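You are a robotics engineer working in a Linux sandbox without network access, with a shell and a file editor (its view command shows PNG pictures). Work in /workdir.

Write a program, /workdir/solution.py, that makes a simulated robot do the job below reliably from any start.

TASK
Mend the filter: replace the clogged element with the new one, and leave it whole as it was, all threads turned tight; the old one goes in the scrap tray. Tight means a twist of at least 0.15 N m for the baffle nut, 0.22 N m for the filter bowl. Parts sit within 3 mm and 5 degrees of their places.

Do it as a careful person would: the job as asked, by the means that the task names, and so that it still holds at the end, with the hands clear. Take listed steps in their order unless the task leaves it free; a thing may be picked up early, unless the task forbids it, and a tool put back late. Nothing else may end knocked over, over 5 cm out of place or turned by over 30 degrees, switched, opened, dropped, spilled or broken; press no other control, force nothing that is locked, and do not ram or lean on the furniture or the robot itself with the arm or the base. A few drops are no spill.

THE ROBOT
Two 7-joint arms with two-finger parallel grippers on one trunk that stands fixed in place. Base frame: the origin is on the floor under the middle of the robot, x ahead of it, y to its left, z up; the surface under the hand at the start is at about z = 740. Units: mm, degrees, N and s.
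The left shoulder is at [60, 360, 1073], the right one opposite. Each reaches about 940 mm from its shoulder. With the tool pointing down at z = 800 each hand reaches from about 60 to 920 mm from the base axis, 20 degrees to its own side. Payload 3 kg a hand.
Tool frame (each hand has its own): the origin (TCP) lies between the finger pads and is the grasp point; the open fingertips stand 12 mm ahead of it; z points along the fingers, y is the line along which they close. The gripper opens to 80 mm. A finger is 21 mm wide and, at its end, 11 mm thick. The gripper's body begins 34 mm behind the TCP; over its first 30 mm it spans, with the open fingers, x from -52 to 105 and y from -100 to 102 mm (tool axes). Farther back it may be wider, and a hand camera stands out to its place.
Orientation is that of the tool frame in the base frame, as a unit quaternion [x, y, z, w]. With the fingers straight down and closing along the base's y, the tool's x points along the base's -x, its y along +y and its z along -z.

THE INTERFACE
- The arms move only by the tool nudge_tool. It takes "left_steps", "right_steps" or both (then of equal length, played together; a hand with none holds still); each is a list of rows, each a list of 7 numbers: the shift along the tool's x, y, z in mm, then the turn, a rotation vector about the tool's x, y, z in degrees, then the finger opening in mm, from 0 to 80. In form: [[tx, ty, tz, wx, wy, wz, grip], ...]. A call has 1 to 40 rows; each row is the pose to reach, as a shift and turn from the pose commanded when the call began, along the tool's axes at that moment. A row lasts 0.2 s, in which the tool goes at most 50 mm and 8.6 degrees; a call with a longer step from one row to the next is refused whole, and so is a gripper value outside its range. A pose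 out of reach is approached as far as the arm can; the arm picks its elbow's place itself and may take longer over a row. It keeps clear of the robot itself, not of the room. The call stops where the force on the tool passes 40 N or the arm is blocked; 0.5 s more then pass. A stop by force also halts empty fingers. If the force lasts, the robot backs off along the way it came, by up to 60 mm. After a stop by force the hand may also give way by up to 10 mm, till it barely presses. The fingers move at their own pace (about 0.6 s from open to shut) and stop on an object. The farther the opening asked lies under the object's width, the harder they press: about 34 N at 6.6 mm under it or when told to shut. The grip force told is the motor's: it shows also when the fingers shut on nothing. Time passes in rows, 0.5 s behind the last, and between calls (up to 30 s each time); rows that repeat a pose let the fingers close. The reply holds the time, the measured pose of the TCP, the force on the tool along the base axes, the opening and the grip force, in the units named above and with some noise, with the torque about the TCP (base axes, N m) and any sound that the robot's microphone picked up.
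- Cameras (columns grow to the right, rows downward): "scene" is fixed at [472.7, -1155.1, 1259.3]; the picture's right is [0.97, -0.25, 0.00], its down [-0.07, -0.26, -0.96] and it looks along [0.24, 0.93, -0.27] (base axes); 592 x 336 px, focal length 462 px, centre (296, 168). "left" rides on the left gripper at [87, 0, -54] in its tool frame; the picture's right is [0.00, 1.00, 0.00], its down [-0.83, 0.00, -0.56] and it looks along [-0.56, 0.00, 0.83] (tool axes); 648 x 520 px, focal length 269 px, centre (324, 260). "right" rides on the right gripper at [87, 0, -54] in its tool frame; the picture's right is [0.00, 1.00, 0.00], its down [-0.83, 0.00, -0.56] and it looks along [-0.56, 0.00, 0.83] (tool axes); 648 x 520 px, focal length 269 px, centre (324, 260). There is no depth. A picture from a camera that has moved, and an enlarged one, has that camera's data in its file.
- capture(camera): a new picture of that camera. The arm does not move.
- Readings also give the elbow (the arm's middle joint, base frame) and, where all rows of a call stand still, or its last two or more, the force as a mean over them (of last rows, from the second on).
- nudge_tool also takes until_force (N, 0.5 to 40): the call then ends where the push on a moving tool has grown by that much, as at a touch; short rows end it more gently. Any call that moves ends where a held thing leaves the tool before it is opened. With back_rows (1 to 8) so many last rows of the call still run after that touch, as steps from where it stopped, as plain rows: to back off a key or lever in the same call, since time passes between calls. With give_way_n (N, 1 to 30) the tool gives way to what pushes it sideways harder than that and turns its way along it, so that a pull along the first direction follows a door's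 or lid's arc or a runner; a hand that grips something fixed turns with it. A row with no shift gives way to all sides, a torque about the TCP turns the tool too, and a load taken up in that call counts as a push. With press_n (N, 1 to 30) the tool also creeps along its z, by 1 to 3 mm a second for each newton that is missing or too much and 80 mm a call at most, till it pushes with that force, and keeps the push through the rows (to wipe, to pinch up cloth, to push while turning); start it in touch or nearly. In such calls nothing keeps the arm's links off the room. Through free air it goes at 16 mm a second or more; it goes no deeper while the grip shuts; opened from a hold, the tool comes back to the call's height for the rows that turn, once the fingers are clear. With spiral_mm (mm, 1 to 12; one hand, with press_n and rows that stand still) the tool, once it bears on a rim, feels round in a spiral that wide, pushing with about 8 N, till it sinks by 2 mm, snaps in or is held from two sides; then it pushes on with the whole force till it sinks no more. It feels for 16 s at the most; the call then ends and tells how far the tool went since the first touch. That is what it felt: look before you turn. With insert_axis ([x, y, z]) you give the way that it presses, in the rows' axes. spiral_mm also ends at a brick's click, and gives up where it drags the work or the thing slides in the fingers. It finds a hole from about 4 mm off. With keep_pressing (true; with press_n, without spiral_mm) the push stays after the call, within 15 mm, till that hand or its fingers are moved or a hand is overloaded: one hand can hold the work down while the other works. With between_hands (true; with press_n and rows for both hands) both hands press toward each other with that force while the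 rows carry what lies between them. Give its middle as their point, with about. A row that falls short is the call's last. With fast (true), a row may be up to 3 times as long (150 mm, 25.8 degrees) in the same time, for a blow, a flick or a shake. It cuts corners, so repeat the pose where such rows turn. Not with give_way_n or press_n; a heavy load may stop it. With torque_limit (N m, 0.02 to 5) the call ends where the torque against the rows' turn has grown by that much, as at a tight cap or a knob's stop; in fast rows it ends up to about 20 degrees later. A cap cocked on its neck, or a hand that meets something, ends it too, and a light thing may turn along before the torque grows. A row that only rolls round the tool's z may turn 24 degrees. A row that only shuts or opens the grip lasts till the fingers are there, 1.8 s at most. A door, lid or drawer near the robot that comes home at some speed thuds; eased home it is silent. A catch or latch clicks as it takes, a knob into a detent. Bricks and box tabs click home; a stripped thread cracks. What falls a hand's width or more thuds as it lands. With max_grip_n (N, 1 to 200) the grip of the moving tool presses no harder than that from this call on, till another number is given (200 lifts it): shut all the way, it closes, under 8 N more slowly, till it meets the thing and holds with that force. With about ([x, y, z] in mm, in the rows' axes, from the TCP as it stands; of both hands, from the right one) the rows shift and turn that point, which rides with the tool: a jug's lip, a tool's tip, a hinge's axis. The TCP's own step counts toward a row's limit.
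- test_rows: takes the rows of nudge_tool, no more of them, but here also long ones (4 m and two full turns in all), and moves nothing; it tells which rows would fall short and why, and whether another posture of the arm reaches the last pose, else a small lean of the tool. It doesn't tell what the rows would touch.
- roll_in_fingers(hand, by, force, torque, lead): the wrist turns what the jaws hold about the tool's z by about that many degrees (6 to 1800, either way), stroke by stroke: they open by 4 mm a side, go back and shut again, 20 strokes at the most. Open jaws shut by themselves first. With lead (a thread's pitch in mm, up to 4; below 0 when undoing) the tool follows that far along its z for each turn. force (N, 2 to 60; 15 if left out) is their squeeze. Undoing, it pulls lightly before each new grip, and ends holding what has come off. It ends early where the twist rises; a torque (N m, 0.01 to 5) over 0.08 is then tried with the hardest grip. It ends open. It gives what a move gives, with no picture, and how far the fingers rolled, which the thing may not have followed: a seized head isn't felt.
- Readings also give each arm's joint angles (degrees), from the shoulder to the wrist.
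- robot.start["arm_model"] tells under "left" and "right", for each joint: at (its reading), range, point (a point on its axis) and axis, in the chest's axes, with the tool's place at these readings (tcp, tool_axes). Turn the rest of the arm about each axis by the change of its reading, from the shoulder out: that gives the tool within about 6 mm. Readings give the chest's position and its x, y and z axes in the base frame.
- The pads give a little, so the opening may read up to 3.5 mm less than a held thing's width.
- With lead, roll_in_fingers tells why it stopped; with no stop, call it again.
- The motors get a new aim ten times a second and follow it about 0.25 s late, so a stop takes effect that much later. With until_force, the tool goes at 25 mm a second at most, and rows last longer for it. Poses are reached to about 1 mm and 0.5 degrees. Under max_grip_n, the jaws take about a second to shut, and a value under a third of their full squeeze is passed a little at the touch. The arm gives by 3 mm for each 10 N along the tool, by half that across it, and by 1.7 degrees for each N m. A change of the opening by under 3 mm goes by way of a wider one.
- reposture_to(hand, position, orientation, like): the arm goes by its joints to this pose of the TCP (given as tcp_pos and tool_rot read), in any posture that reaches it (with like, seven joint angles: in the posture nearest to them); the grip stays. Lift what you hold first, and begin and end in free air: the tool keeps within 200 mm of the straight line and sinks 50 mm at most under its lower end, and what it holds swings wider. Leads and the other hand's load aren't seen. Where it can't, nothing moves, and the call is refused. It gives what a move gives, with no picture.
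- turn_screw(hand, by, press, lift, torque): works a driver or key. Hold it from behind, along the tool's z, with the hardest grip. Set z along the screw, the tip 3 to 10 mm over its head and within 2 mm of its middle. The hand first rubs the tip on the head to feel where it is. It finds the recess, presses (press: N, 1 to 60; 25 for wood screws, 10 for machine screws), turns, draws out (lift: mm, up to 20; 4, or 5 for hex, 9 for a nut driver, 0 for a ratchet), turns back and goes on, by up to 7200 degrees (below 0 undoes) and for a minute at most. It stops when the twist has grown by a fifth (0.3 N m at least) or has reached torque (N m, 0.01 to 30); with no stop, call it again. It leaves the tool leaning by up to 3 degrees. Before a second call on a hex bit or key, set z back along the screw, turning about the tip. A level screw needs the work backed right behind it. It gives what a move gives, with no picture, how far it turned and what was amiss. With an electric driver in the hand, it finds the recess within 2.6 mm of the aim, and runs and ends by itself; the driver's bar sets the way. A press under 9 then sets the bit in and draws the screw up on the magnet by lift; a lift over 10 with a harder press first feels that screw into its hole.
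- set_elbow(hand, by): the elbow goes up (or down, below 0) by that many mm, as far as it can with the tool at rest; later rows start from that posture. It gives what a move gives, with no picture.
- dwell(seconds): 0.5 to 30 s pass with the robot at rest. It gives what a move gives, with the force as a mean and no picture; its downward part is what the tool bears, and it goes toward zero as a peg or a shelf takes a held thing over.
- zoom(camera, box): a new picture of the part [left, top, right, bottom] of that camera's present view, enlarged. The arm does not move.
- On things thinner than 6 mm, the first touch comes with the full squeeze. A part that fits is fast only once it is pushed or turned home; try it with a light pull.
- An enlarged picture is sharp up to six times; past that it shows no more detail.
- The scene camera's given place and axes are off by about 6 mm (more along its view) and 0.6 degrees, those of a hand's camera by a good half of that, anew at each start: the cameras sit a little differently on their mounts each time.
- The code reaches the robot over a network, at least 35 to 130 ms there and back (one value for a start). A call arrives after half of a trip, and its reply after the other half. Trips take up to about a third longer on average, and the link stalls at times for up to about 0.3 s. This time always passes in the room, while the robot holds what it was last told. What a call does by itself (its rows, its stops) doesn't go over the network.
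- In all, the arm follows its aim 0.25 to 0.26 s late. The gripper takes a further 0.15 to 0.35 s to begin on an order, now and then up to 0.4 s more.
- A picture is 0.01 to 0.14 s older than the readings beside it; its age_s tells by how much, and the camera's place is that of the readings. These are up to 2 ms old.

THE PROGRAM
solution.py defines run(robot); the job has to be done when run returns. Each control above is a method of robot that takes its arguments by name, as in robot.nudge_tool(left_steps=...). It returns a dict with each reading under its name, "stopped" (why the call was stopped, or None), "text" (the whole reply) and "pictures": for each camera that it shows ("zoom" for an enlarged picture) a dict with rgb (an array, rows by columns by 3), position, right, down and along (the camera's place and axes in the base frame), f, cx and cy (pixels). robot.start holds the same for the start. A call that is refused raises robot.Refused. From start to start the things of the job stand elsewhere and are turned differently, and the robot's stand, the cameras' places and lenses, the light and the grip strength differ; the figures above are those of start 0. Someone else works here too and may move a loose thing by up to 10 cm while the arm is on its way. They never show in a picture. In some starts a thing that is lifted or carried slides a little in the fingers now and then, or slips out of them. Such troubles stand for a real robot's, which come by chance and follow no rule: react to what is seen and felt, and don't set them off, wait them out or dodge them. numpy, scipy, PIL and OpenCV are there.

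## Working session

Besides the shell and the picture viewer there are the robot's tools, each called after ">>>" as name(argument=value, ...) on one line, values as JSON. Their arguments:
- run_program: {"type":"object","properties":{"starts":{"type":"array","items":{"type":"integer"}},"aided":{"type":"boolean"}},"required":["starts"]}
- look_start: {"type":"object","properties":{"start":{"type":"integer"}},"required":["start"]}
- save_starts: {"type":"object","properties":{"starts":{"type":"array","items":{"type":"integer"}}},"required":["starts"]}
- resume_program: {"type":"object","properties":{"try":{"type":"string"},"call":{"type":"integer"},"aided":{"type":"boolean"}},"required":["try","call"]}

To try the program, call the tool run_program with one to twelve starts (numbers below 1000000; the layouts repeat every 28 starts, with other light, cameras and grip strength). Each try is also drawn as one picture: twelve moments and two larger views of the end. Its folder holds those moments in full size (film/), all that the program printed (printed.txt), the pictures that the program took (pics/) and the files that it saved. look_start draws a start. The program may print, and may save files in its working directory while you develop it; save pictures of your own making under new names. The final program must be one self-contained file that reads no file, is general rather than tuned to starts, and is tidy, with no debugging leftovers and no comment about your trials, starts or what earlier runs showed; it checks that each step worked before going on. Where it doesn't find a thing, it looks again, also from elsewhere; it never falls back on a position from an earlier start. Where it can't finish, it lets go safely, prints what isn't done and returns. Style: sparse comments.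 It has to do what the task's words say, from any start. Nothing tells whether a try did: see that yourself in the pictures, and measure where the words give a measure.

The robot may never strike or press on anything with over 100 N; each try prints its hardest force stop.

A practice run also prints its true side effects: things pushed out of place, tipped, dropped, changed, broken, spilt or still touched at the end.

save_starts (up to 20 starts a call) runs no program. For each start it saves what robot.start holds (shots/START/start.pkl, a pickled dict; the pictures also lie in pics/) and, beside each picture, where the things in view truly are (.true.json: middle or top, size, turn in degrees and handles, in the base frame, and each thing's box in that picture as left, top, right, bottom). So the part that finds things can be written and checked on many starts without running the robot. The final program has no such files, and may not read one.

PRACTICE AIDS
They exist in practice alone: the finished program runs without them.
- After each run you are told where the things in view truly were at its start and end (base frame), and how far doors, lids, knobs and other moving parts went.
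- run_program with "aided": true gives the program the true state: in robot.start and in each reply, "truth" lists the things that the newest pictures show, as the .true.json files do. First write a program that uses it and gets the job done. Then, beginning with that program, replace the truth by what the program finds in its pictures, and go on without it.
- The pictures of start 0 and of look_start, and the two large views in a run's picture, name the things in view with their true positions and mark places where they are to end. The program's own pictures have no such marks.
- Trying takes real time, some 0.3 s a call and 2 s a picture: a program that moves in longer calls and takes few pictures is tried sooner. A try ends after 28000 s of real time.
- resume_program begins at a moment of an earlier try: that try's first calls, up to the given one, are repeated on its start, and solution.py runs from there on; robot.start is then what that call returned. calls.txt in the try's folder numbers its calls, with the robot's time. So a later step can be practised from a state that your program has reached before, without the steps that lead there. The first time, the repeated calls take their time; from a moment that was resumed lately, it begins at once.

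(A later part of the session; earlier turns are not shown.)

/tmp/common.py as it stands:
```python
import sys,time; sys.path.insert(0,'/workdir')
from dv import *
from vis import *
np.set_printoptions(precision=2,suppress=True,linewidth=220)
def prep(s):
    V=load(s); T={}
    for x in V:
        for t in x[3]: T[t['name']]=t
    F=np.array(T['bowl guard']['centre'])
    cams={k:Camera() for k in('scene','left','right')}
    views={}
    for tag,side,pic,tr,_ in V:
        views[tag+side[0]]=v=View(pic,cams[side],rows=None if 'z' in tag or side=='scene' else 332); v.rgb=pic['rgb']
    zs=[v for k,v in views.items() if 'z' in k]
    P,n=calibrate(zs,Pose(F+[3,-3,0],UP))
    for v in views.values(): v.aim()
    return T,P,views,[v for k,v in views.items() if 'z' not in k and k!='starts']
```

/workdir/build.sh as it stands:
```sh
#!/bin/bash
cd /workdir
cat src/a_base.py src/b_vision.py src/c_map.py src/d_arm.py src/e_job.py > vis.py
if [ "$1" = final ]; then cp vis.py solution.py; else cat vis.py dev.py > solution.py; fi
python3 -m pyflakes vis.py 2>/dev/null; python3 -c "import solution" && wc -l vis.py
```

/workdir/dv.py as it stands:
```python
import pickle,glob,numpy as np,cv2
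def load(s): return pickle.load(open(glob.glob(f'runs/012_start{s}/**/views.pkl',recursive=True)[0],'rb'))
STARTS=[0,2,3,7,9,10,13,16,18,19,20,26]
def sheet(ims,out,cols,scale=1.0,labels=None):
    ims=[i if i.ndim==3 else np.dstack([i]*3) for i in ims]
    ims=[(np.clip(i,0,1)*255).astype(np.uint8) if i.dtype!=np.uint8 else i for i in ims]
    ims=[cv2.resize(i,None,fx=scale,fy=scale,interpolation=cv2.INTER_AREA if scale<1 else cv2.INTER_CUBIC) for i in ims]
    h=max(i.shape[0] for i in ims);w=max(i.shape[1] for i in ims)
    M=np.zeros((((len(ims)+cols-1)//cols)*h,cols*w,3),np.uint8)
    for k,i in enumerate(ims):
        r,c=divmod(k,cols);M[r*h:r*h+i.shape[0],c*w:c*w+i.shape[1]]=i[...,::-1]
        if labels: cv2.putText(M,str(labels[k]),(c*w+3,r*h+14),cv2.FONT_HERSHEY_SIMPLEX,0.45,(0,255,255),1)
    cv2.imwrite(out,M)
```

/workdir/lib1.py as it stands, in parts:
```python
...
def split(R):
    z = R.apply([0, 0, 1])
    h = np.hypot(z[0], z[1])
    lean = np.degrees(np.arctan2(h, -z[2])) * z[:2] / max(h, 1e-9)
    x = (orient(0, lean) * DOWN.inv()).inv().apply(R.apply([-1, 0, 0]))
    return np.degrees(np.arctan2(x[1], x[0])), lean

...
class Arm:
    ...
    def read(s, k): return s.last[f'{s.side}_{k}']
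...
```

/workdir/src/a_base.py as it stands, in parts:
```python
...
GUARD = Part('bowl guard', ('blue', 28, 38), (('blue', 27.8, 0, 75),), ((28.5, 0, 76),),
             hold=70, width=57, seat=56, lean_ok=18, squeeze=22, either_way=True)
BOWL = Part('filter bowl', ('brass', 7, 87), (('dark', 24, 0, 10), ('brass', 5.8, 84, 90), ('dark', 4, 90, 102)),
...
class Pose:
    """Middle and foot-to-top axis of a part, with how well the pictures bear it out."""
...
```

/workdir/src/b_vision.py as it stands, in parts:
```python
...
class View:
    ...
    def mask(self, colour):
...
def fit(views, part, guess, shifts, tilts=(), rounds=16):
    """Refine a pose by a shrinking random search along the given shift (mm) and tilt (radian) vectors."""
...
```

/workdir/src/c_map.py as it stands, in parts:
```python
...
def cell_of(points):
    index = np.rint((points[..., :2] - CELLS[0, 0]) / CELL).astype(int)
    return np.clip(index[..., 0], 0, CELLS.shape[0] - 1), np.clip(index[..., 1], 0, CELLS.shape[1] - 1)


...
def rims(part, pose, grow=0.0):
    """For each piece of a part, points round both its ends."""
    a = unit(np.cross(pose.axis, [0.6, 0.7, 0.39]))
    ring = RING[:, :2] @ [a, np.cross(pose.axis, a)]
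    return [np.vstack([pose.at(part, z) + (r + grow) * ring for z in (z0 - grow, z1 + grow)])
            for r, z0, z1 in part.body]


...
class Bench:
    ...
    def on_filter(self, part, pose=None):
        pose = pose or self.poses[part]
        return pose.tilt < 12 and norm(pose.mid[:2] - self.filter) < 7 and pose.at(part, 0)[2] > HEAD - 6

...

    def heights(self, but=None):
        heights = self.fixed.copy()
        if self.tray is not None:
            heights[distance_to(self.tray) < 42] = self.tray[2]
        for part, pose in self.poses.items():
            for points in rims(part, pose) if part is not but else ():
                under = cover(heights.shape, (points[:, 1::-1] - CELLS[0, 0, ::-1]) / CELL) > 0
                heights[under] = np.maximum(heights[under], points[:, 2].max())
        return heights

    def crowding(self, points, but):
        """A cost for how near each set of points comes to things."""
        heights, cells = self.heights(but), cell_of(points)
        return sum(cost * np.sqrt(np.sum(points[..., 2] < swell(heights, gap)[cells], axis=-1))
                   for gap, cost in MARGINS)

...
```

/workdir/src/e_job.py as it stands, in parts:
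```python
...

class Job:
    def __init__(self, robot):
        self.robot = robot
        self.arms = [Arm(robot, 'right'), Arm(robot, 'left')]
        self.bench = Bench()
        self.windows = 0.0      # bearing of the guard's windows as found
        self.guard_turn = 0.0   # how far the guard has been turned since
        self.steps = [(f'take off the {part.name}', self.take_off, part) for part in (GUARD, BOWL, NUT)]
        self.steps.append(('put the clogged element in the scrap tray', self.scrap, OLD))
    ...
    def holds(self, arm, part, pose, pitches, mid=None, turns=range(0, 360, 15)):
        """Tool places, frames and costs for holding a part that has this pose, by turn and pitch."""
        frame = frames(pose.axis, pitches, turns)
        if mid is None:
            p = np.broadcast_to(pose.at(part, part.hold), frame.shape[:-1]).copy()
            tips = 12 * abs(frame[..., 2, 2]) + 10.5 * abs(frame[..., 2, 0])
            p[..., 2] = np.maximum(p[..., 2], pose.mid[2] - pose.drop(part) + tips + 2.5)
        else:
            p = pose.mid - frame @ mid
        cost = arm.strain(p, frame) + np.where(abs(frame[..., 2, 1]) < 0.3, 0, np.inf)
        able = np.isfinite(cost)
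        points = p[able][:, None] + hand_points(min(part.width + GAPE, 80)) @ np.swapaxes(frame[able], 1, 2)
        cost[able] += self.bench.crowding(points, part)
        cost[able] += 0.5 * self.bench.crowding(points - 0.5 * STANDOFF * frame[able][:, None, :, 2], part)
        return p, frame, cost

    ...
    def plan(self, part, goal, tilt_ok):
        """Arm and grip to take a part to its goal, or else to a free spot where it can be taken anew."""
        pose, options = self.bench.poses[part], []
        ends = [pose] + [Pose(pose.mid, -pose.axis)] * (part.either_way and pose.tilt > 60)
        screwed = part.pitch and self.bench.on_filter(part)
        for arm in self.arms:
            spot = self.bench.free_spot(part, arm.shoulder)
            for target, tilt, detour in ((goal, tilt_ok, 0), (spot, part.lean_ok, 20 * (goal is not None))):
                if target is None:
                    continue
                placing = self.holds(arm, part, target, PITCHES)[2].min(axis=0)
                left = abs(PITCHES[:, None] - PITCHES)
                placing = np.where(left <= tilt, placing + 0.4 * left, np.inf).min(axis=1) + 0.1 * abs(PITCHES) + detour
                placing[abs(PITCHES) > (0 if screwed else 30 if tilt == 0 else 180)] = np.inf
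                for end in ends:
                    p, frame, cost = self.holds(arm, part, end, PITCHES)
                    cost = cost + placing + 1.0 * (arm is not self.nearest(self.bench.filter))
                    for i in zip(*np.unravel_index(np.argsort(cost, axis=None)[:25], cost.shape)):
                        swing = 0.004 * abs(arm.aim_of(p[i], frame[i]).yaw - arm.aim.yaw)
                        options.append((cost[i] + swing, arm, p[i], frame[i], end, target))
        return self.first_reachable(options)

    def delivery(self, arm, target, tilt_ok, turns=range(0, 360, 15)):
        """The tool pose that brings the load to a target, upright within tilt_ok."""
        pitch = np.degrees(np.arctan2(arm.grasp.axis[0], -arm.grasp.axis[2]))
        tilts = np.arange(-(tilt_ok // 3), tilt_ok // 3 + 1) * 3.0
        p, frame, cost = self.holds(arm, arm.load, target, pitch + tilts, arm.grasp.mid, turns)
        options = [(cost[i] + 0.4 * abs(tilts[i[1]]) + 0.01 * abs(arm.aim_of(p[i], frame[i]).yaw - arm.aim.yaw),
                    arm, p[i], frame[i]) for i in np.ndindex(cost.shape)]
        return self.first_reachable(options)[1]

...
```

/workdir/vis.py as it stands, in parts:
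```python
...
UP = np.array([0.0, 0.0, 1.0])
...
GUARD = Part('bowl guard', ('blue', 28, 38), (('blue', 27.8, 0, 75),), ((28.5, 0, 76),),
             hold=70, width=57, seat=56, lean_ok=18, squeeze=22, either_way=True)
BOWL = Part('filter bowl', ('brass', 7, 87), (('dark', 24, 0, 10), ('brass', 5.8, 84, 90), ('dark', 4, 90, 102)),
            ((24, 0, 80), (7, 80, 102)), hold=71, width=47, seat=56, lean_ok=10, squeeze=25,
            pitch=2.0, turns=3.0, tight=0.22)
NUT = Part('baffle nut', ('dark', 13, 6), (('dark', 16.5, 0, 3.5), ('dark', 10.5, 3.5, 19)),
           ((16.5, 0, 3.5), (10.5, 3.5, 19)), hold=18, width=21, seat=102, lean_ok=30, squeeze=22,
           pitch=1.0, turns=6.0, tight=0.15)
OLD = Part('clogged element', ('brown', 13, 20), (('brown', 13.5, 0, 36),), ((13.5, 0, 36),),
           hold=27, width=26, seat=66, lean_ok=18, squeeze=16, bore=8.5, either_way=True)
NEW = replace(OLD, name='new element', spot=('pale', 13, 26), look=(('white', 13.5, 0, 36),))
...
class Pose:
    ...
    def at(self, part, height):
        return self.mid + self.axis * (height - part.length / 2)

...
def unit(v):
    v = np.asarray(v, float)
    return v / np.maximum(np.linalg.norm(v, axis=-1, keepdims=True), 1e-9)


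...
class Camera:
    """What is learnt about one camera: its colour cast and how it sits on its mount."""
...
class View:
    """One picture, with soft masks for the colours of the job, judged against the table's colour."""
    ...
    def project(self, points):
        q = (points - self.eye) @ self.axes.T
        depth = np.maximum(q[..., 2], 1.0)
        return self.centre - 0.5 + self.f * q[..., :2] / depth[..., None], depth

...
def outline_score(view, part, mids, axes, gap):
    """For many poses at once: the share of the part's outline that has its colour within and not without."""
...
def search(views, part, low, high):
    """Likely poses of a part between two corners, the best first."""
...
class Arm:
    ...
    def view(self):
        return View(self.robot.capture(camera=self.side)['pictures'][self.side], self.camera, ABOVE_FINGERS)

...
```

```bash
cd /workdir && python3 - <<'EOF'
s=open('src/c_map.py').read()
s=s.replace("def heights(self, but=None):","def heights(self, *but):").replace("rims(part, pose) if part is not but else ()","rims(part, pose) if part not in but else ()")
s=s.replace('''    def crowding(self, points, but):
        """A cost for how near each set of points comes to things."""
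        heights, cells = self.heights(but), cell_of(points)
''','''    def crowding(self, points, part, pose):
        """A cost for how near each set of points comes to things while a part is handled at this pose."""
        nested = [other for other in self.poses if self.on_filter(other) and self.on_filter(part, pose)]
        heights, cells = self.heights(part, *nested), cell_of(points)
''')
open('src/c_map.py','w').write(s)
s=open('src/e_job.py').read()
s=s.replace("crowding(points, part)","crowding(points, part, pose)").replace("[:, None, :, 2], part)","[:, None, :, 2], part, pose)")
s=s.replace("placing + 0.4 * left, np.inf)","placing + tilt_cost(left, tilt), np.inf)").replace("0.4 * abs(tilts[i[1]])","tilt_cost(tilts[i[1]], tilt_ok)")
s=s.replace('''class Job:''','''def tilt_cost(tilt, limit):
    return 4 * (tilt / max(limit, 1)) ** 2


class Job:''')
open('src/e_job.py','w').write(s)
s=open('src/a_base.py').read()
s=s.replace("hold=70, width=57","hold=72, width=57")
open('src/a_base.py','w').write(s)
EOF
./build.sh; python3 /tmp/mock.py 13 16 0
```

```text
1088 vis.py
start 13 new [ 652. -104.  752.] 90
  plan bowl gu right [730. -89. 868.] 0 [0. 0.] -> [ 680. -248.  778.] c0.0 0.9s
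       put [ 680. -248.  812.] 0 [0. 0.] c0.0
  plan filter  right [730. -89. 867.] 0 [0. 0.] -> [638.  50. 791.] c0.0 0.5s
       put [638.  50. 811.] 0 [0. 0.] c0.0
  plan baffle  right [730. -89. 860.] 0 [0. 0.] -> [ 590. -318.  750.] c5.5 0.6s
       put [ 588. -318.  758.] 0 [12.  0.] c5.7
  plan clogged left [730. -89. 833.] -15 [14. -4.] -> [829. 101. 762.] c12.0 0.7s
       put [829. 101. 771.] -15 [17. -5.] c8.2
  plan new ele right [ 643. -103.  758.] -10 [30. -5.] -> [ 590. -148.  758.] c37.9 0.7s
       put [ 588. -145.  767.] 120 [ 27. -47.] c2.7
  plan new ele right [ 589. -146.  767.] 75 [0. 0.] -> [730. -89. 824.] c0.9 1.1s
       put [730. -89. 833.] 75 [0. 0.] c0.8
  plan baffle  right [ 592. -318.  758.] 75 [0. 0.] -> [730. -89. 852.] c6.0 0.9s
       put [730. -89. 860.] 75 [0. 0.] c0.0
  plan filter  right [638.  50. 811.] 105 [0. 0.] -> [730. -89. 847.] c0.0 1.0s
       put [730. -89. 867.] 105 [0. 0.] c0.0
  plan bowl gu right [ 680. -248.  812.] 105 [0. 0.] -> [730. -89. 834.] c0.0 0.9s
       put [730. -89. 868.] 105 [0. 0.] c0.0
  time 230
start 16 new [ 651. -177.  752.] 90
  plan clogged left [730. -40. 833.] 0 [5. 0.] -> [828. 151. 762.] c11.7 0.8s
       put [828. 151. 771.] -90 [-0. -8.] c9.0
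  plan new ele right [ 643. -173.  758.] -21 [ 28. -11.] -> [ 630. -200.  758.] c38.1 0.9s
       put [ 628. -197.  767.] 120 [ 27. -47.] c2.8
  plan new ele right [ 629. -198.  767.] 120 [0. 0.] -> [730. -40. 824.] c0.8 0.9s
       put [730. -40. 833.] 120 [0. 0.] c0.8
  time 230
start 0 new [ 690. -162.  764.] 37
  plan clogged left [731. -90. 833.] 0 [15.  0.] -> [830. 100. 762.] c11.3 0.7s
       put [830. 100. 771.] 0 [18.  0.] c7.9
  plan new ele right [ 690. -166.  771.] 80 [ 2. 12.] -> [731. -90. 824.] c13.4 0.6s
       put [731. -90. 833.] 90 [ -0. -25.] c0.9
  time 207
```

```bash
cd /workdir && sed -i 's|return 4 \* (tilt / max(limit, 1)) \*\* 2|return 0.15 * abs(tilt) + 2 * (tilt / max(limit, 1)) ** 2|' src/e_job.py && ./build.sh
```

```text
1088 vis.py
```

>>> run_program(starts=[1,13,0,7], aided=true)

```text
start 1: the program ran to its end; ended at 1027 s after 339 calls; force stops 0; side effects: none; picture: runs/014_start1/film.png
truly, at the start (base frame, mm): new element middle [701.0, -2.0, 758.0], turned -149.0 degrees; baffle nut middle [730.0, -90.0, 852.0], turned -90.0 degrees; filter bowl middle [730.0, -90.0, 847.0], turned -90.0 degrees; bowl guard middle [730.0, -90.0, 834.0], turned -90.0 degrees; clogged element middle [730.0, -90.0, 824.0], turned -90.0 degrees; flt scrap top [830.0, 100.0, 744.0], turned -90.0 degrees; black barrel middle [802.0, -473.0, 809.0], turned 0.0 degrees; spares block middle [820.0, -270.0, 751.0], turned -90.0 degrees; scrap tray middle [830.0, 100.0, 755.0], turned -90.0 degrees; front cap middle [689.0, -485.0, 766.0], turned -90.0 degrees
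truly, at the end (base frame, mm): new element middle [730.0, -91.0, 824.0], turned -147.0 degrees; baffle nut middle [730.0, -90.0, 852.0], turned -112.0 degrees; filter bowl middle [730.0, -90.0, 848.0], turned -55.0 degrees; bowl guard middle [730.0, -90.0, 834.0], turned -88.0 degrees; clogged element middle [830.0, 98.0, 762.0], turned -90.0 degrees; flt scrap top [830.0, 100.0, 744.0], turned -90.0 degrees; front cap middle [689.0, -485.0, 766.0], turned -90.0 degrees; buffer ring middle [695.0, -555.0, 766.0], turned 0.0 degrees; black barrel middle [802.0, -473.0, 809.0], turned 0.0 degrees; barrel board middle [740.0, -510.0, 752.0], turned -90.0 degrees
ht [ 591.6 -142.8  758. ] yaw 150 [ 8.7 -5. ] -> [730.1 -90.5 851.5] goal
  t576 confirm baffle nut [ 591.6 -142.8  749.5] -> [ 593.2 -144.   749.5] t0 s0.64 T[591, -143, 749] t0 y-82 
  t584 deliver [730.  -90.4 859.8] yaw 150 [ 8.6 -5. ]
  t588 in hand [730.7 -90.6 885. ] t0 s0.00 T[729, -89, 885] t0 y-83 w 21.1
   t591 r [729.1, -89.8, 870.9] w21.1 row 8 (right hand): touch 
   t598 r [728.7, -89.1, 865.0] w20.1 row 4 (right hand): it sank and bears again, or is held from two sides ['the right tool went since the first touch: [-1.3, 0.7, -1.0]']
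   t666 r [730.0, -90.3, 863.4] w31.9  ['fingers rolled: 1140.0']
   t728 r [729.5, -90.0, 862.5] w31.9  ['fingers rolled: 900.0']
   t754 r [729.5, -90.2, 861.8] w32.1 the twist at the wrist rose to the torque asked for ['fingers rolled: 125.0']
The baffle nut is tightened to 0.36 N m.
  t829 confirm baffle nut [730.1 -90.5 851.5] -> [731.  -91.7 851.5] t0 s0.57 T[730, -90, 852] t0 y-112 
Done: fit the baffle nut.
  t829 plan filter bowl right [591.  75. 811.] yaw 90 [0. 0.] -> [730.1 -90.5 847. ] goal
  (cheat)
  t834 confirm filter bowl [591.  75. 791.] -> [591.9  73.8 791. ] t0 s0.37 T[591, 75, 791] t0 y-59 
  t842 deliver [730.1 -90.8 867.4] yaw 90 [0. 0.]
  t847 in hand [729.5 -89.9 931.5] t0 s0.00 T[729, -90, 930] t0 y-55 w 47.0
   t853 r [729.3, -90.1, 874.1] w47.0 row 21 (right hand): touch 
   t863 r [729.3, -90.1, 873.8] w47.0 row 4 (right hand): it sank and bears again, or is held from two sides ['the right tool went since the first touch: [0.0, 0.1, -0.4]']
   t938 r [730.6, -89.6, 868.9] w70.8  ['fingers rolled: 1080.0']
   t963 r [730.5, -89.9, 868.9] w69.6 the twist at the wrist rose to the torque asked for ['fingers rolled: 1.0']
The filter bowl is tightened to 0.40 N m.
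  (cheat)
  t986 confirm filter bowl [730.1 -90.5 847. ] -> [731.8 -91.1 847. ] t0 s0.31 T[730, -90, 848] t0 y-55 
Done: fit the filter bowl.
  t986 plan bowl guard right [ 675.5 -246.3  812. ] yaw 105 [0. 0.] -> [730.1 -90.5 834. ] goal
  t992 confirm bowl guard [ 675.5 -246.3  778. ] -> [ 675.  -249.6  778. ] t0 s0.84 T[675, -247, 778] t0 y-105 turn -16
  t1000 deliver [729.8 -90.1 868.2] yaw 121 [ 0. -0.]
  t1004 in hand [730.  -90.6 956.8] t0 s0.00 T[729, -89, 957] t1 y-88 w 56.4
   t1012 r [730.8, -90.7, 868.8] w56.4 row 33 (right hand): touch ['heard: snap']
  t1016 confirm bowl guard [730.1 -90.5 834. ] -> [730.8 -90.7 834. ] t0 s0.73 T[730, -90, 834] t0 y-88 turn 1
Done: fit the bowl guard.
END t 1027.2 cpu 38.981116731

start 13: the program ran to its end; ended at 13 s after 11 calls; force stops 0; side effects: none; picture: runs/014_start13/film.png
truly, at the start (base frame, mm): new element middle [652.0, -104.0, 752.0], turned 80.0 degrees; baffle nut middle [730.0, -90.0, 852.0], turned -90.0 degrees; filter bowl middle [730.0, -90.0, 847.0], turned -90.0 degrees; bowl guard middle [730.0, -90.0, 834.0], turned -90.0 degrees; clogged element middle [730.0, -90.0, 824.0], turned -90.0 degrees; flt scrap top [830.0, 100.0, 744.0], turned -90.0 degrees; front cap middle [689.0, -485.0, 766.0], turned -90.0 degrees; black barrel middle [802.0, -473.0, 809.0], turned 0.0 degrees; scrap tray middle [830.0, 100.0, 755.0], turned -90.0 degrees; spares block middle [820.0, -270.0, 751.0], turned -90.0 degrees
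truly, at the end (base frame, mm): new element middle [652.0, -104.0, 752.0], turned 80.0 degrees; baffle nut middle [730.0, -90.0, 852.0], turned -90.0 degrees; filter bowl middle [730.0, -90.0, 847.0], turned -90.0 degrees; bowl guard middle [730.0, -90.0, 834.0], turned -90.0 degrees; clogged element middle [730.0, -90.0, 824.0], turned -90.0 degrees; flt scrap top [830.0, 100.0, 744.0], turned -90.0 degrees; front cap middle [689.0, -485.0, 766.0], turned -90.0 degrees; buffer ring middle [695.0, -555.0, 766.0], turned 0.0 degrees; black barrel middle [802.0, -473.0, 809.0], turned 0.0 degrees; barrel board middle [740.0, -510.0, 752.0], turned -90.0 degrees
Stopped: the left arm did not arrive (None). Not done: take off the bowl guard; take off the filter bowl; take off the baffle nut; put the clogged element in the scrap tray; fit the new element; fit the baffle nut; fit the filter bowl; fit the bowl guard.
END t 12.9 cpu 1.13036483

start 0: the program ran to its end; ended at 1055 s after 351 calls; force stops 0; side effects: none; picture: runs/014_start0/film.png
truly, at the start (base frame, mm): new element middle [690.0, -162.0, 764.0], turned -51.0 degrees; baffle nut middle [730.0, -90.0, 852.0], turned -90.0 degrees; filter bowl middle [730.0, -90.0, 847.0], turned -90.0 degrees; bowl guard middle [730.0, -90.0, 834.0], turned -90.0 degrees; clogged element middle [730.0, -90.0, 824.0], turned -90.0 degrees; flt scrap top [830.0, 100.0, 744.0], turned -90.0 degrees; spares block middle [674.0, -205.0, 751.0], turned -130.0 degrees; front cap middle [689.0, -485.0, 766.0], turned -90.0 degrees; scrap tray middle [830.0, 100.0, 755.0], turned -90.0 degrees; black barrel middle [802.0, -473.0, 809.0], turned 0.0 degrees; buffer ring middle [695.0, -555.0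, 766.0], turned 0.0 degrees; barrel board middle [740.0, -510.0, 752.0], turned -90.0 degrees
truly, at the end (base frame, mm): new element middle [730.0, -89.0, 824.0], turned 29.0 degrees; baffle nut middle [730.0, -90.0, 852.0], turned -126.0 degrees; filter bowl middle [730.0, -90.0, 848.0], turned -102.0 degrees; bowl guard middle [730.0, -90.0, 834.0], turned -87.0 degrees; clogged element middle [830.0, 100.0, 762.0], turned -89.0 degrees; flt scrap top [830.0, 100.0, 744.0], turned -90.0 degrees; front cap middle [689.0, -485.0, 766.0], turned -90.0 degrees; buffer ring middle [695.0, -555.0, 766.0], turned 0.0 degrees; black barrel middle [802.0, -473.0, 809.0], turned 0.0 degrees; spares block middle [673.0, -205.0, 751.0], turned -130.0 degrees; barrel board middle [740.0, -510.0, 752.0], turned -90.0 degrees
9, 824] t0 y29 
Done: fit the new element.
  t557 plan baffle nut right [ 590.6 -250.2  758. ] yaw 120 [0. 0.] -> [729.6 -89.6 851.5] goal
  t564 confirm baffle nut [ 590.6 -250.2  749.5] -> [ 589.9 -251.3  749.5] t0 s0.56 T[589, -251, 749] t0 y-98 
  t572 deliver [729.7 -89.8 860.2] yaw 120 [-0.1  0.1]
  t577 in hand [728.7 -89.5 885.8] t0 s0.00 T[728, -89, 885] t0 y-97 w 21.1
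   t580 r [730.6, -89.0, 873.0] w21.1 row 7 (right hand): touch 
   t582 r [731.4, -91.3, 866.7] w21.1 row 4 (right hand): it sank and bears again, or is held from two sides ['the right tool went since the first touch: [-0.5, -0.9, -5.1]']
   t650 r [729.9, -89.4, 861.2] w33.8  ['fingers rolled: 1110.0']
   t712 r [729.1, -91.0, 858.0] w33.0  ['fingers rolled: 900.0']
   t746 r [730.8, -90.3, 858.6] w31.7 the twist at the wrist rose to the torque asked for ['fingers rolled: 146.0']
The baffle nut is tightened to 0.28 N m.
  t847 confirm baffle nut [729.6 -89.6 851.5] -> [730.  -90.1 851.5] t0 s0.50 T[730, -90, 852] t0 y-126 
Done: fit the baffle nut.
  t847 plan filter bowl right [ 791.5 -252.8  811. ] yaw 75 [0. 0.] -> [729.6 -89.6 847. ] goal
  t852 confirm filter bowl [ 791.5 -252.8  791. ] -> [ 792.3 -254.1  791. ] t0 s0.43 T[791, -253, 791] t0 y-105 
  t861 deliver [729.7 -89.  866.9] yaw 75 [-0.1 -0.2]
  t866 in hand [729.8 -89.5 932.2] t0 s0.00 T[729, -89, 932] t0 y-105 w 47.0
   t871 r [729.3, -90.0, 873.8] w47.0 row 22 (right hand): touch 
   t888 r [731.5, -88.8, 873.0] w47.0  ['the right tool went since the first touch: [0.0, -0.3, -0.7]']
   t963 r [729.2, -90.0, 864.4] w71.4  ['fingers rolled: 1070.0']
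   t988 r [730.2, -89.3, 865.5] w71.4 the twist at the wrist rose to the torque asked for ['fingers rolled: 2.0']
The filter bowl is tightened to 0.36 N m.
  (cheat)
  t1012 confirm filter bowl [729.6 -89.6 847. ] -> [731.3 -89.6 847. ] t0 s0.36 T[730, -90, 848] t0 y-102 
Done: fit the filter bowl.
  t1012 plan bowl guard right [656.5  60.9 812. ] yaw 105 [0. 0.] -> [729.6 -89.6 834. ] goal
  t1017 confirm bowl guard [656.5  60.9 778. ] -> [657.6  60.6 778. ] t0 s0.81 T[657, 60, 778] t0 y-90 turn -3
  t1025 deliver [729.4 -89.  867.3] yaw 108 [ 0.  -0.1]
  t1030 in hand [730. -90. 956.] t0 s0.00 T[730, -90, 955] t0 y-87 w 54.9
   t1038 r [729.7, -88.8, 869.3] w54.9 row 33 (right hand): touch ['heard: snap']
  t1042 confirm bowl guard [729.6 -89.6 834. ] -> [730.8 -88.7 834. ] t0 s0.67 T[730, -90, 834] t0 y-87 turn 1
Done: fit the bowl guard.
END t 1054.7 cpu 33.723435851

start 7: the program ran to its end; ended at 214 s after 92 calls; force stops 0; side effects: none; picture: runs/014_start7/film.png
truly, at the start (base frame, mm): new element middle [907.0, -214.0, 758.0], turned -90.0 degrees; baffle nut middle [730.0, 10.0, 852.0], turned -90.0 degrees; filter bowl middle [730.0, 10.0, 847.0], turned -90.0 degrees; bowl guard middle [730.0, 10.0, 834.0], turned -90.0 degrees; clogged element middle [730.0, 10.0, 824.0], turned -90.0 degrees; flt scrap top [830.0, 200.0, 744.0], turned -90.0 degrees; front cap middle [689.0, -385.0, 766.0], turned -90.0 degrees; black barrel middle [802.0, -373.0, 809.0], turned 0.0 degrees; buffer ring middle [695.0, -455.0, 766.0], turned 0.0 degrees; barrel board middle [740.0, -410.0, 752.0], turned -90.0 degrees; piston rod middle [802.0, -452.0, 843.0], turned 0.0 degrees; spares block middle [820.0, -170.0, 751.0], turned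 -90.0 degrees
truly, at the end (base frame, mm): new element middle [907.0, -214.0, 758.0], turned -90.0 degrees; baffle nut middle [730.0, 10.0, 852.0], turned -90.0 degrees; filter bowl middle [730.0, 10.0, 847.0], turned -90.0 degrees; bowl guard middle [730.0, 10.0, 834.0], turned -90.0 degrees; clogged element middle [730.0, 10.0, 824.0], turned -90.0 degrees; flt scrap top [830.0, 200.0, 744.0], turned -90.0 degrees; front cap middle [689.0, -385.0, 766.0], turned -90.0 degrees; buffer ring middle [695.0, -455.0, 766.0], turned 0.0 degrees; rear cap middle [693.0, -580.0, 837.0], turned -90.0 degrees; barrel board middle [740.0, -410.0, 752.0], turned -90.0 degrees; black barrel middle [802.0, -373.0, 809.0], turned 0.0 degrees; piston rod middle [802.0, -452.0, 843.0], turned 0.0 degrees
  t72 examine new element [ 906.8 -215.3  758.4] -> None T[907, -214, 758] t0 y-90
Stopped: the new element was not found. Not done: take off the bowl guard; take off the filter bowl; take off the baffle nut; put the clogged element in the scrap tray; fit the new element; fit the baffle nut; fit the filter bowl; fit the bowl guard.
END t 213.7 cpu 72.853285307
```

```bash
cd /workdir; head -52 runs/014_start1/printed.txt | cut -c1-200; echo; grep -A12 "plan new" runs/014_start0/printed.txt | cut -c1-200; cat runs/014_start13/calls.txt | cut -c1-250; cat runs/014_start7/printed.txt | cut -c1-200
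```

```text
  t76 examine new element [701.1  -3.5 758.3] -> [701.6  -3.1 758. ] t0 s0.59 T[701, -2, 758] t0 y-149
t76 filter [730.1 -90.5] T[730, -90, 834] t0 y-90 win 0.0 tray [830.  99. 744.] T[830, 100, 755] t0 y-90 new [701.6  -3.1 758. ] t0 s0.59 T[701, -2, 758] t0 y-149
  t76 plan bowl guard right [730.1 -90.5 868. ] yaw 165 [0. 0.] -> [ 676. -248.  778.] spot
  t84 confirm bowl guard [730.1 -90.5 834. ] -> [729.9 -90.3 834. ] t0 s0.61 T[730, -90, 834] t0 y-90 turn -2
   t92 r [730.6, -90.4, 882.6] w55.0  ['heard: pop']
  t92 deliver [ 676.6 -248.4  812.6] yaw 150 [0. 0.]
   t104 r [676.7, -247.8, 813.7] w55.0 row 38 (right hand): touch 
  t109 confirm bowl guard [ 676.2 -247.3  778. ] -> [ 675.5 -246.3  778. ] t0 s0.82 T[675, -247, 778] t0 y-105 turn -17
Done: take off the bowl guard.
  t109 plan filter bowl right [730.1 -90.5 867. ] yaw 150 [0. 0.] -> [592.  76. 791.] spot
  (cheat)
  t114 confirm filter bowl [730.1 -90.5 847. ] -> [731.1 -89.7 847. ] t0 s0.29 T[730, -90, 847] t0 y-90 
   t193 r [729.8, -90.1, 872.3] w71.0  ['fingers rolled: -801.0']
   t227 r [730.1, -88.8, 878.9] w46.9 it has come off its thread and is still held ['fingers rolled: -360.0']
  t230 deliver [592.1  76.  811.4] yaw 180 [ 0.1 -0. ]
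   t241 r [592.9, 75.7, 811.8] w47.1 row 30 (right hand): touch 
  (cheat)
  t245 confirm filter bowl [592.8  75.6 791. ] -> [592.3  75.9 791. ] t0 s0.31 T[591, 75, 791] t0 y-59 
Done: take off the filter bowl.
  t245 plan baffle nut right [730.1 -90.5 860. ] yaw 165 [0. 0.] -> [ 590.  -142.   749.5] spot
  t250 confirm baffle nut [730.1 -90.5 851.5] -> [730.4 -89.6 851.5] t0 s0.55 T[730, -90, 852] t0 y-90 
   t330 r [730.6, -91.1, 864.3] w32.7  ['fingers rolled: -970.0']
   t405 r [729.9, -90.6, 867.6] w31.5  ['fingers rolled: -900.0']
   t437 r [730.4, -88.5, 872.2] w19.7 it has come off its thread and is still held ['fingers rolled: -360.0']
  t439 deliver [ 590.5 -142.1  758.6] yaw 165 [ 5.6 -1.5]
   t450 r [591.3, -142.7, 762.2] w19.8 row 30 (right hand): touch 
  t454 confirm baffle nut [ 591.8 -142.9  749.5] -> [ 591.6 -142.8  749.5] t0 s0.62 T[591, -143, 749] t0 y-82 
Done: take off the baffle nut.
  t463 plan clogged element left [730.1 -90.5 833. ] yaw -0 [20.  0.] -> [830.  99. 762.] goal
  t468 confirm clogged element [730.1 -90.5 824. ] -> [732.1 -91.  824. ] t0 s0.48 T[730, -90, 824] t0 y-90 
  t478 deliver [829.6  99.  770.8] yaw 0 [20.1  0. ]
   t488 l [828.4, 97.0, 770.0] w26.7 row 29 (left hand): touch 
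  t492 confirm clogged element [828.9  97.  762. ] -> [831.9  97.2 762. ] t0 s0.54 T[830, 98, 762] t0 y-90 
Done: put the clogged element in the scrap tray.
  t498 plan new element right [701.6  -3.1 767. ] yaw 90 [-0. -5.] -> [730.1 -90.5 824. ] goal
  t503 confirm new element [701.6  -3.1 758. ] -> [711.7  21.8 758. ] t0 s0.09 T[710, 50, 758] t0 y-148 
Trouble on the way to fit the new element: the new element is not where it was.
  t522 examine new element [701.6  -3.1 758. ] -> None T[710, 50, 758] t0 y-148
  t541 examine new element [711.8  50.  754.8] -> [710.4  48.4 758. ] t0 s0.62 T[710, 50, 758] t0 y-148
  t541 plan new element right [710.4  48.4 767. ] yaw 150 [ 4.3 -2.5] -> [730.1 -90.5 824. ] goal
  t547 confirm new element [710.4  48.4 758. ] -> [711.6  49.7 758. ] t0 s0.92 T[710, 50, 758] t0 y-148 
  t555 deliver [729.7 -90.3 832.9] yaw 150 [ 4.4 -2.6]
  t559 in hand [729.8 -90.2 893.3] t0 s0.00 T[730, -91, 894] t0 y-147 w 25.1
   t564 r [731.4, -91.2, 833.1] w25.0 row 19 (right hand): touch 
  t568 confirm new element [730.1 -90.5 824. ] -> [731.3 -91.2 824. ] t0 s0.60 T[730, -91, 824] t0 y-146 
Done: fit the new element.
  t568 plan baffle nut right [ 591.6 -142.8  758. ] yaw 150 [ 8.7 -5. ] -> [730.1 -90.5 851.5] goal
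  t576 confirm baffle nut [ 591.6 -142.8  749.5] -> [ 593.2 -144.   749.5] t0 s0.64 T[591, -143, 749] t0 y-82 
  t584 deliver [730.  -90.4 859.8] yaw 150 [ 8.6 -5. ]
  t588 in hand [730.7 -90.6 885. ] t0 s0.00 T[729, -89, 885] t0 y-83 w 21.1
   t591 r [729.1, -89.8, 870.9] w21.1 row 8 (right hand): touch 
   t598 r [728.7, -89.1, 865.0] w20.1 row 4 (right hand): it sank and bears again, or is held from two sides ['the right tool went since the first touch: [-1.3, 0.7, -1.0]']

  t500 plan new element right [ 689.3 -167.2  769. ] yaw 78 [-0.8 -3.9] -> [590. -58. 758.] spot
  t504 confirm new element [ 690.4 -162.   761.8] -> [ 691.4 -160.5  761.8] t36 s0.97 T[690, -162, 764] t37 y-51 
  t513 deliver [589.5 -57.9 766.5] yaw 165 [ 38.6 -10.4]
   t523 r [588.6, -57.0, 763.6] w26.6 row 18 (right hand): touch 
  t527 confirm new element [589.1 -57.1 758. ] -> [590.  -57.8 758. ] t0 s0.96 T[589, -58, 758] t0 y29 
  t527 plan new element right [590.  -57.8 767. ] yaw 120 [0. 0.] -> [729.6 -89.6 824. ] goal
  t533 confirm new element [590.  -57.8 758. ] -> [591.4 -58.3 758. ] t0 s0.89 T[589, -58, 758] t0 y29 
  t542 deliver [729.5 -89.4 832.8] yaw 120 [ 0.1 -0.1]
  t545 in hand [730.1 -89.6 894. ] t0 s0.00 T[729, -88, 895] t0 y29 w 26.3
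   t550 r [729.8, -89.8, 842.3] w26.3 row 18 (right hand): touch 
   t553 r [731.6, -91.6, 832.2] w26.3 row 4 (right hand): it sank and bears again, or is held from two sides ['the right tool went since the first touch: [0.0, -0.3, -9.1]']
  t557 confirm new element [729.6 -89.6 824. ] -> [730.4 -90.4 824. ] t0 s0.54 T[730, -89, 824] t0 y29 
Done: fit the new element.
  t557 plan baffle nut right [ 590.6 -250.2  758. ] yaw 120 [0. 0.] -> [729.6 -89.6 851.5] goal
  t564 confirm baffle nut [ 590.6 -250.2  749.5] -> [ 589.9 -251.3  749.5] t0 s0.56 T[589, -251, 749] t0 y-98 
  t572 deliver [729.7 -89.8 860.2] yaw 120 [-0.1  0.1]
  t577 in hand [728.7 -89.5 885.8] t0 s0.00 T[728, -89, 885] t0 y-97 w 21.1
   t580 r [730.6, -89.0, 873.0] w21.1 row 7 (right hand): touch 
1 0.9 s nudge_tool
2 2.5 s nudge_tool
3 4.4 s nudge_tool
4 4.4 s capture
5 5.2 s nudge_tool
6 7.8 s nudge_tool
7 9.1 s nudge_tool
8 9.9 s nudge_tool
9 11.0 s nudge_tool
10 11.8 s nudge_tool
11 12.9 s nudge_tool
  t72 examine new element [ 906.8 -215.3  758.4] -> None T[907, -214, 758] t0 y-90
Stopped: the new element was not found. Not done: take off the bowl guard; take off the filter bowl; take off the baffle nut; put the clogged element in the scrap tray; fit the new element; fit the ba
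END t 213.7 cpu 72.853285307
```

```bash
cd /workdir && grep -h "filter bowl \[730" runs/011_start1/printed.txt runs/009_start1/printed.txt | sed 's/.*\(filter bowl[^;]*\).*/\1/' | uniq -c; grep -h "^tw\|^grip" runs/011_start1/printed.txt | cut -c1-110; cat > /tmp/sv.py <<'EOF'
import sys,time,pickle,glob; sys.path.insert(0,'/workdir')
from dv import sheet
from vis import *
np.set_printoptions(precision=1,suppress=True,linewidth=220)
PARTS={p.name:p for p in (GUARD,BOWL,NUT,OLD,NEW)}
def saved(run):
    return pickle.load(open(glob.glob(f'/workdir/runs/{run}/**/views.pkl',recursive=True)[0],'rb'))
def mk(d):
    c=Camera(); c.cast,c.shift,c.turn=d['cam']; pic=dict(d['pic']); pic['rgb']=cv2.imdecode(pic['rgb'],1)
    v=View(pic,c,d['rows'],d['level']); v.rgb=pic['rgb']; v.d=d; return v
def draw(img,view,part,pose,col):
    a=unit(np.cross(pose.axis,[0.6,0.7,0.39]));b=np.cross(pose.axis,a)
    t=np.linspace(0,2*np.pi,48)
    for _,r,z0,z1 in part.look:
        P=np.vstack([pose.at(part,z)+r*(np.outer(np.cos(t),a)+np.outer(np.sin(t),b)) for z in (z0,z1)])
        h=cv2.convexHull((view.project(P)[0]*16).astype(np.int32))
        cv2.polylines(img,[h],True,col,1,cv2.LINE_AA,4)
    return img
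EOF
cat > /tmp/t8.py <<'EOF'
from sv import *
D=[d for d in saved('014_start7') if d['tag'].startswith('examine')]
V=[mk(d) for d in D[:6]]
sheet([v.rgb for v in V[::2]]+[v.rgb for v in V[1::2]],'/tmp/o.png',3,0.6)
P=np.array([906.8,-215.3,758.4])
print([ (round(p.score,2),p.mid,round(p.tilt)) for p in search(V[1::2],NEW,np.maximum(P-46,[0,-999,740]),P+46)])
for v in V: print(v.eye, outline_score(v,NEW,np.array([[907,-214,758.]]),UP[None],1.0), v.d['level'])
EOF
python3 /tmp/t8.py
```

```text
      2 filter bowl [730, -90, 853] y-71 t0
      1 filter bowl [730, -90, 848] y-68 t0
      1 filter bowl [730, -90, 848] y-70 t0
      3 filter bowl [730, -90, 847] y-70 t0
      2 filter bowl [730, -90, 848] y-70 t0
      4 filter bowl [730, -90, 847] y-70 t0
grip t691.8 p[729.6 -89.7 870.7] yaw60.2 lean[-0.2  0. ] F[0.6, -0.2, 0.1] T[0.02, 0.0, 0.27] w46.3 gf36.3 
tw t694.8 p[729.5 -89.8 870.7] yaw57.9 lean[-0.3  0.1] F[3.5, 1.3, -1.0] T[0.02, 0.04, 0.65] w46.3 gf36.5 
tw t703.0 p[729.5 -89.8 870.7] yaw55.2 lean[-0.2  0.2] F[0.8, 0.2, 0.6] T[0.0, -0.01, 0.8] w46.7 gf36.9 
tw t711.1 p[729.2 -90.2 870.7] yaw52.2 lean[0.  0.3] F[1.5, 1.2, -0.5] T[0.0, -0.06, 0.56] w46.7 gf36.9 
tw t719.3 p[729.2 -90.2 870.7] yaw49.0 lean[0.  0.3] F[-0.7, -0.6, -0.8] T[0.01, -0.01, 0.62] w46.7 gf37.2 
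tw t727.5 p[729.2 -90.1 870.7] yaw45.6 lean[-0.2 -0.1] F[-2.4, 1.2, -0.3] T[-0.03, -0.03, 0.46] w46.6 gf36.8 
tw t735.6 p[729.2 -90.2 870.8] yaw42.5 lean[-0.3 -0.1] F[-3.2, 0.2, -0.1] T[-0.02, -0.01, 0.39] w46.2 gf37.2 
tw t743.8 p[729.1 -90.1 870.8] yaw39.4 lean[-0.1 -0. ] F[-1.0, 0.3, 0.3] T[0.02, -0.01, 0.24] w46.0 gf36.1 
tw t751.9 p[729.9 -89.5 870.8] yaw36.1 lean[-0.1 -0. ] F[0.3, -0.6, 0.1] T[-0.06, 0.03, 0.15] w45.6 gf34.7 
tw t760.1 p[730.5 -90.3 870.9] yaw34.4 lean[0. 0.] F[2.1, 0.0, 0.4] T[0.02, 0.02, 0.9] w45.5 gf34.1 
tw t768.2 p[730.2 -90.5 870.9] yaw31.8 lean[-0.1 -0. ] F[-0.4, -1.7, 0.6] T[-0.04, 0.0, 0.96] w45.7 gf35.1 
[(0.67, array([ 907.7, -214.8,  756. ]), 0), (0.67, array([ 907.7, -214.8,  755.9]), 0), (0.66, array([ 907.4, -215. ,  756.4]), 0), (0.15, array([ 959.6, -220.4,  756.4]), 16), (0.14, array([ 959.6, -220.4,  756.4]), 16)]
[ 796.8 -163.8  948.1] [0.4] None
[ 796.8 -163.8  948.1] [0.2] -0.045749664
[ 805.4 -294.1  944.1] [0.5] None
[ 805.3 -293.9  944.1] [0.4] -0.122894526
[ 928.  -262.6  979.9] [0.9] None
[ 928.  -262.8  979.8] [0.9] -0.13480711
```

View /tmp/o.png

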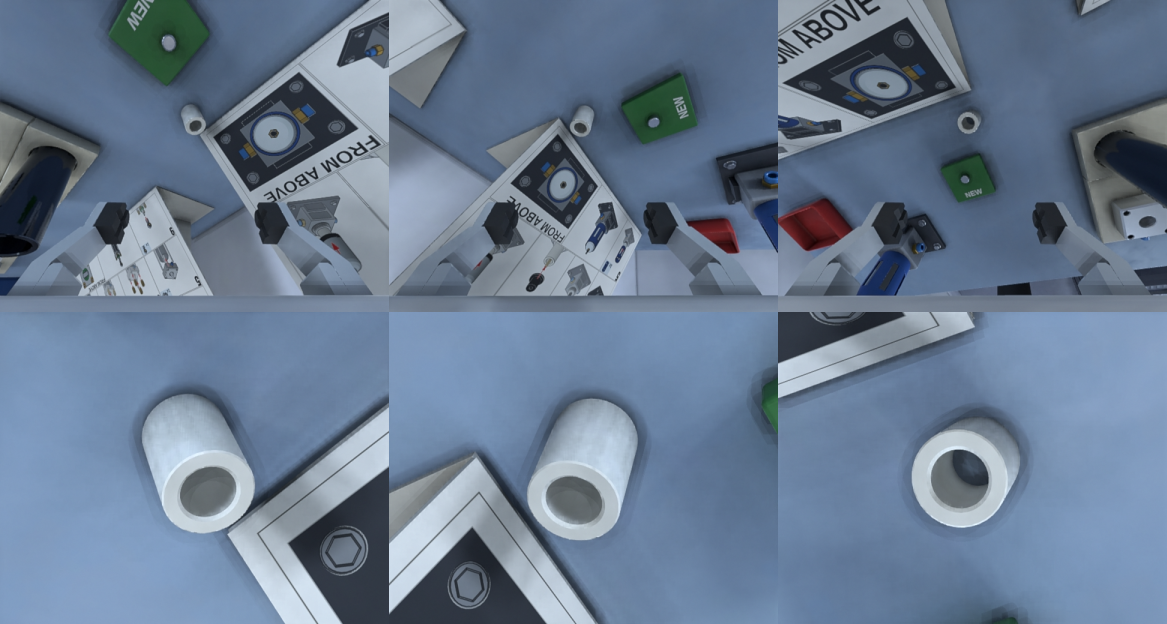

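```bash
cd /workdir && cat > /tmp/t9.py <<'EOF'
from sv import *
ims=[];lab=[]
for run in sys.argv[2:]:
  D=[d for d in saved(run) if d['level'] is not None and d['tag'].split(' ',1)[1]==sys.argv[1] and d['tag'].startswith('confirm')]
  part=PARTS[sys.argv[1]]
  a=[];b=[]
  for d in D[:4]:
    v=mk(d); t=d['truth'][part.name]; p=fit([v],part,Pose(np.array(t['centre']),UP),3*np.eye(3)[:2])
    a.append(draw(v.rgb.copy(),v,part,p,(255,255,0))); cols=[c[0] for c in part.look]
    b.append(np.dstack([v.mask(cols[0]),v.mask(cols[-1]),v.mask(cols[len(cols)//2])])); lab.append('%.2f'%p.score)
  ims+=a+b; lab+=['']*len(b)
sheet(ims,'/tmp/o.png',len(a),0.62,lab)
EOF
python3 /tmp/t9.py "filter bowl" 014_start1 014_start0
```

```text
(no output)
```

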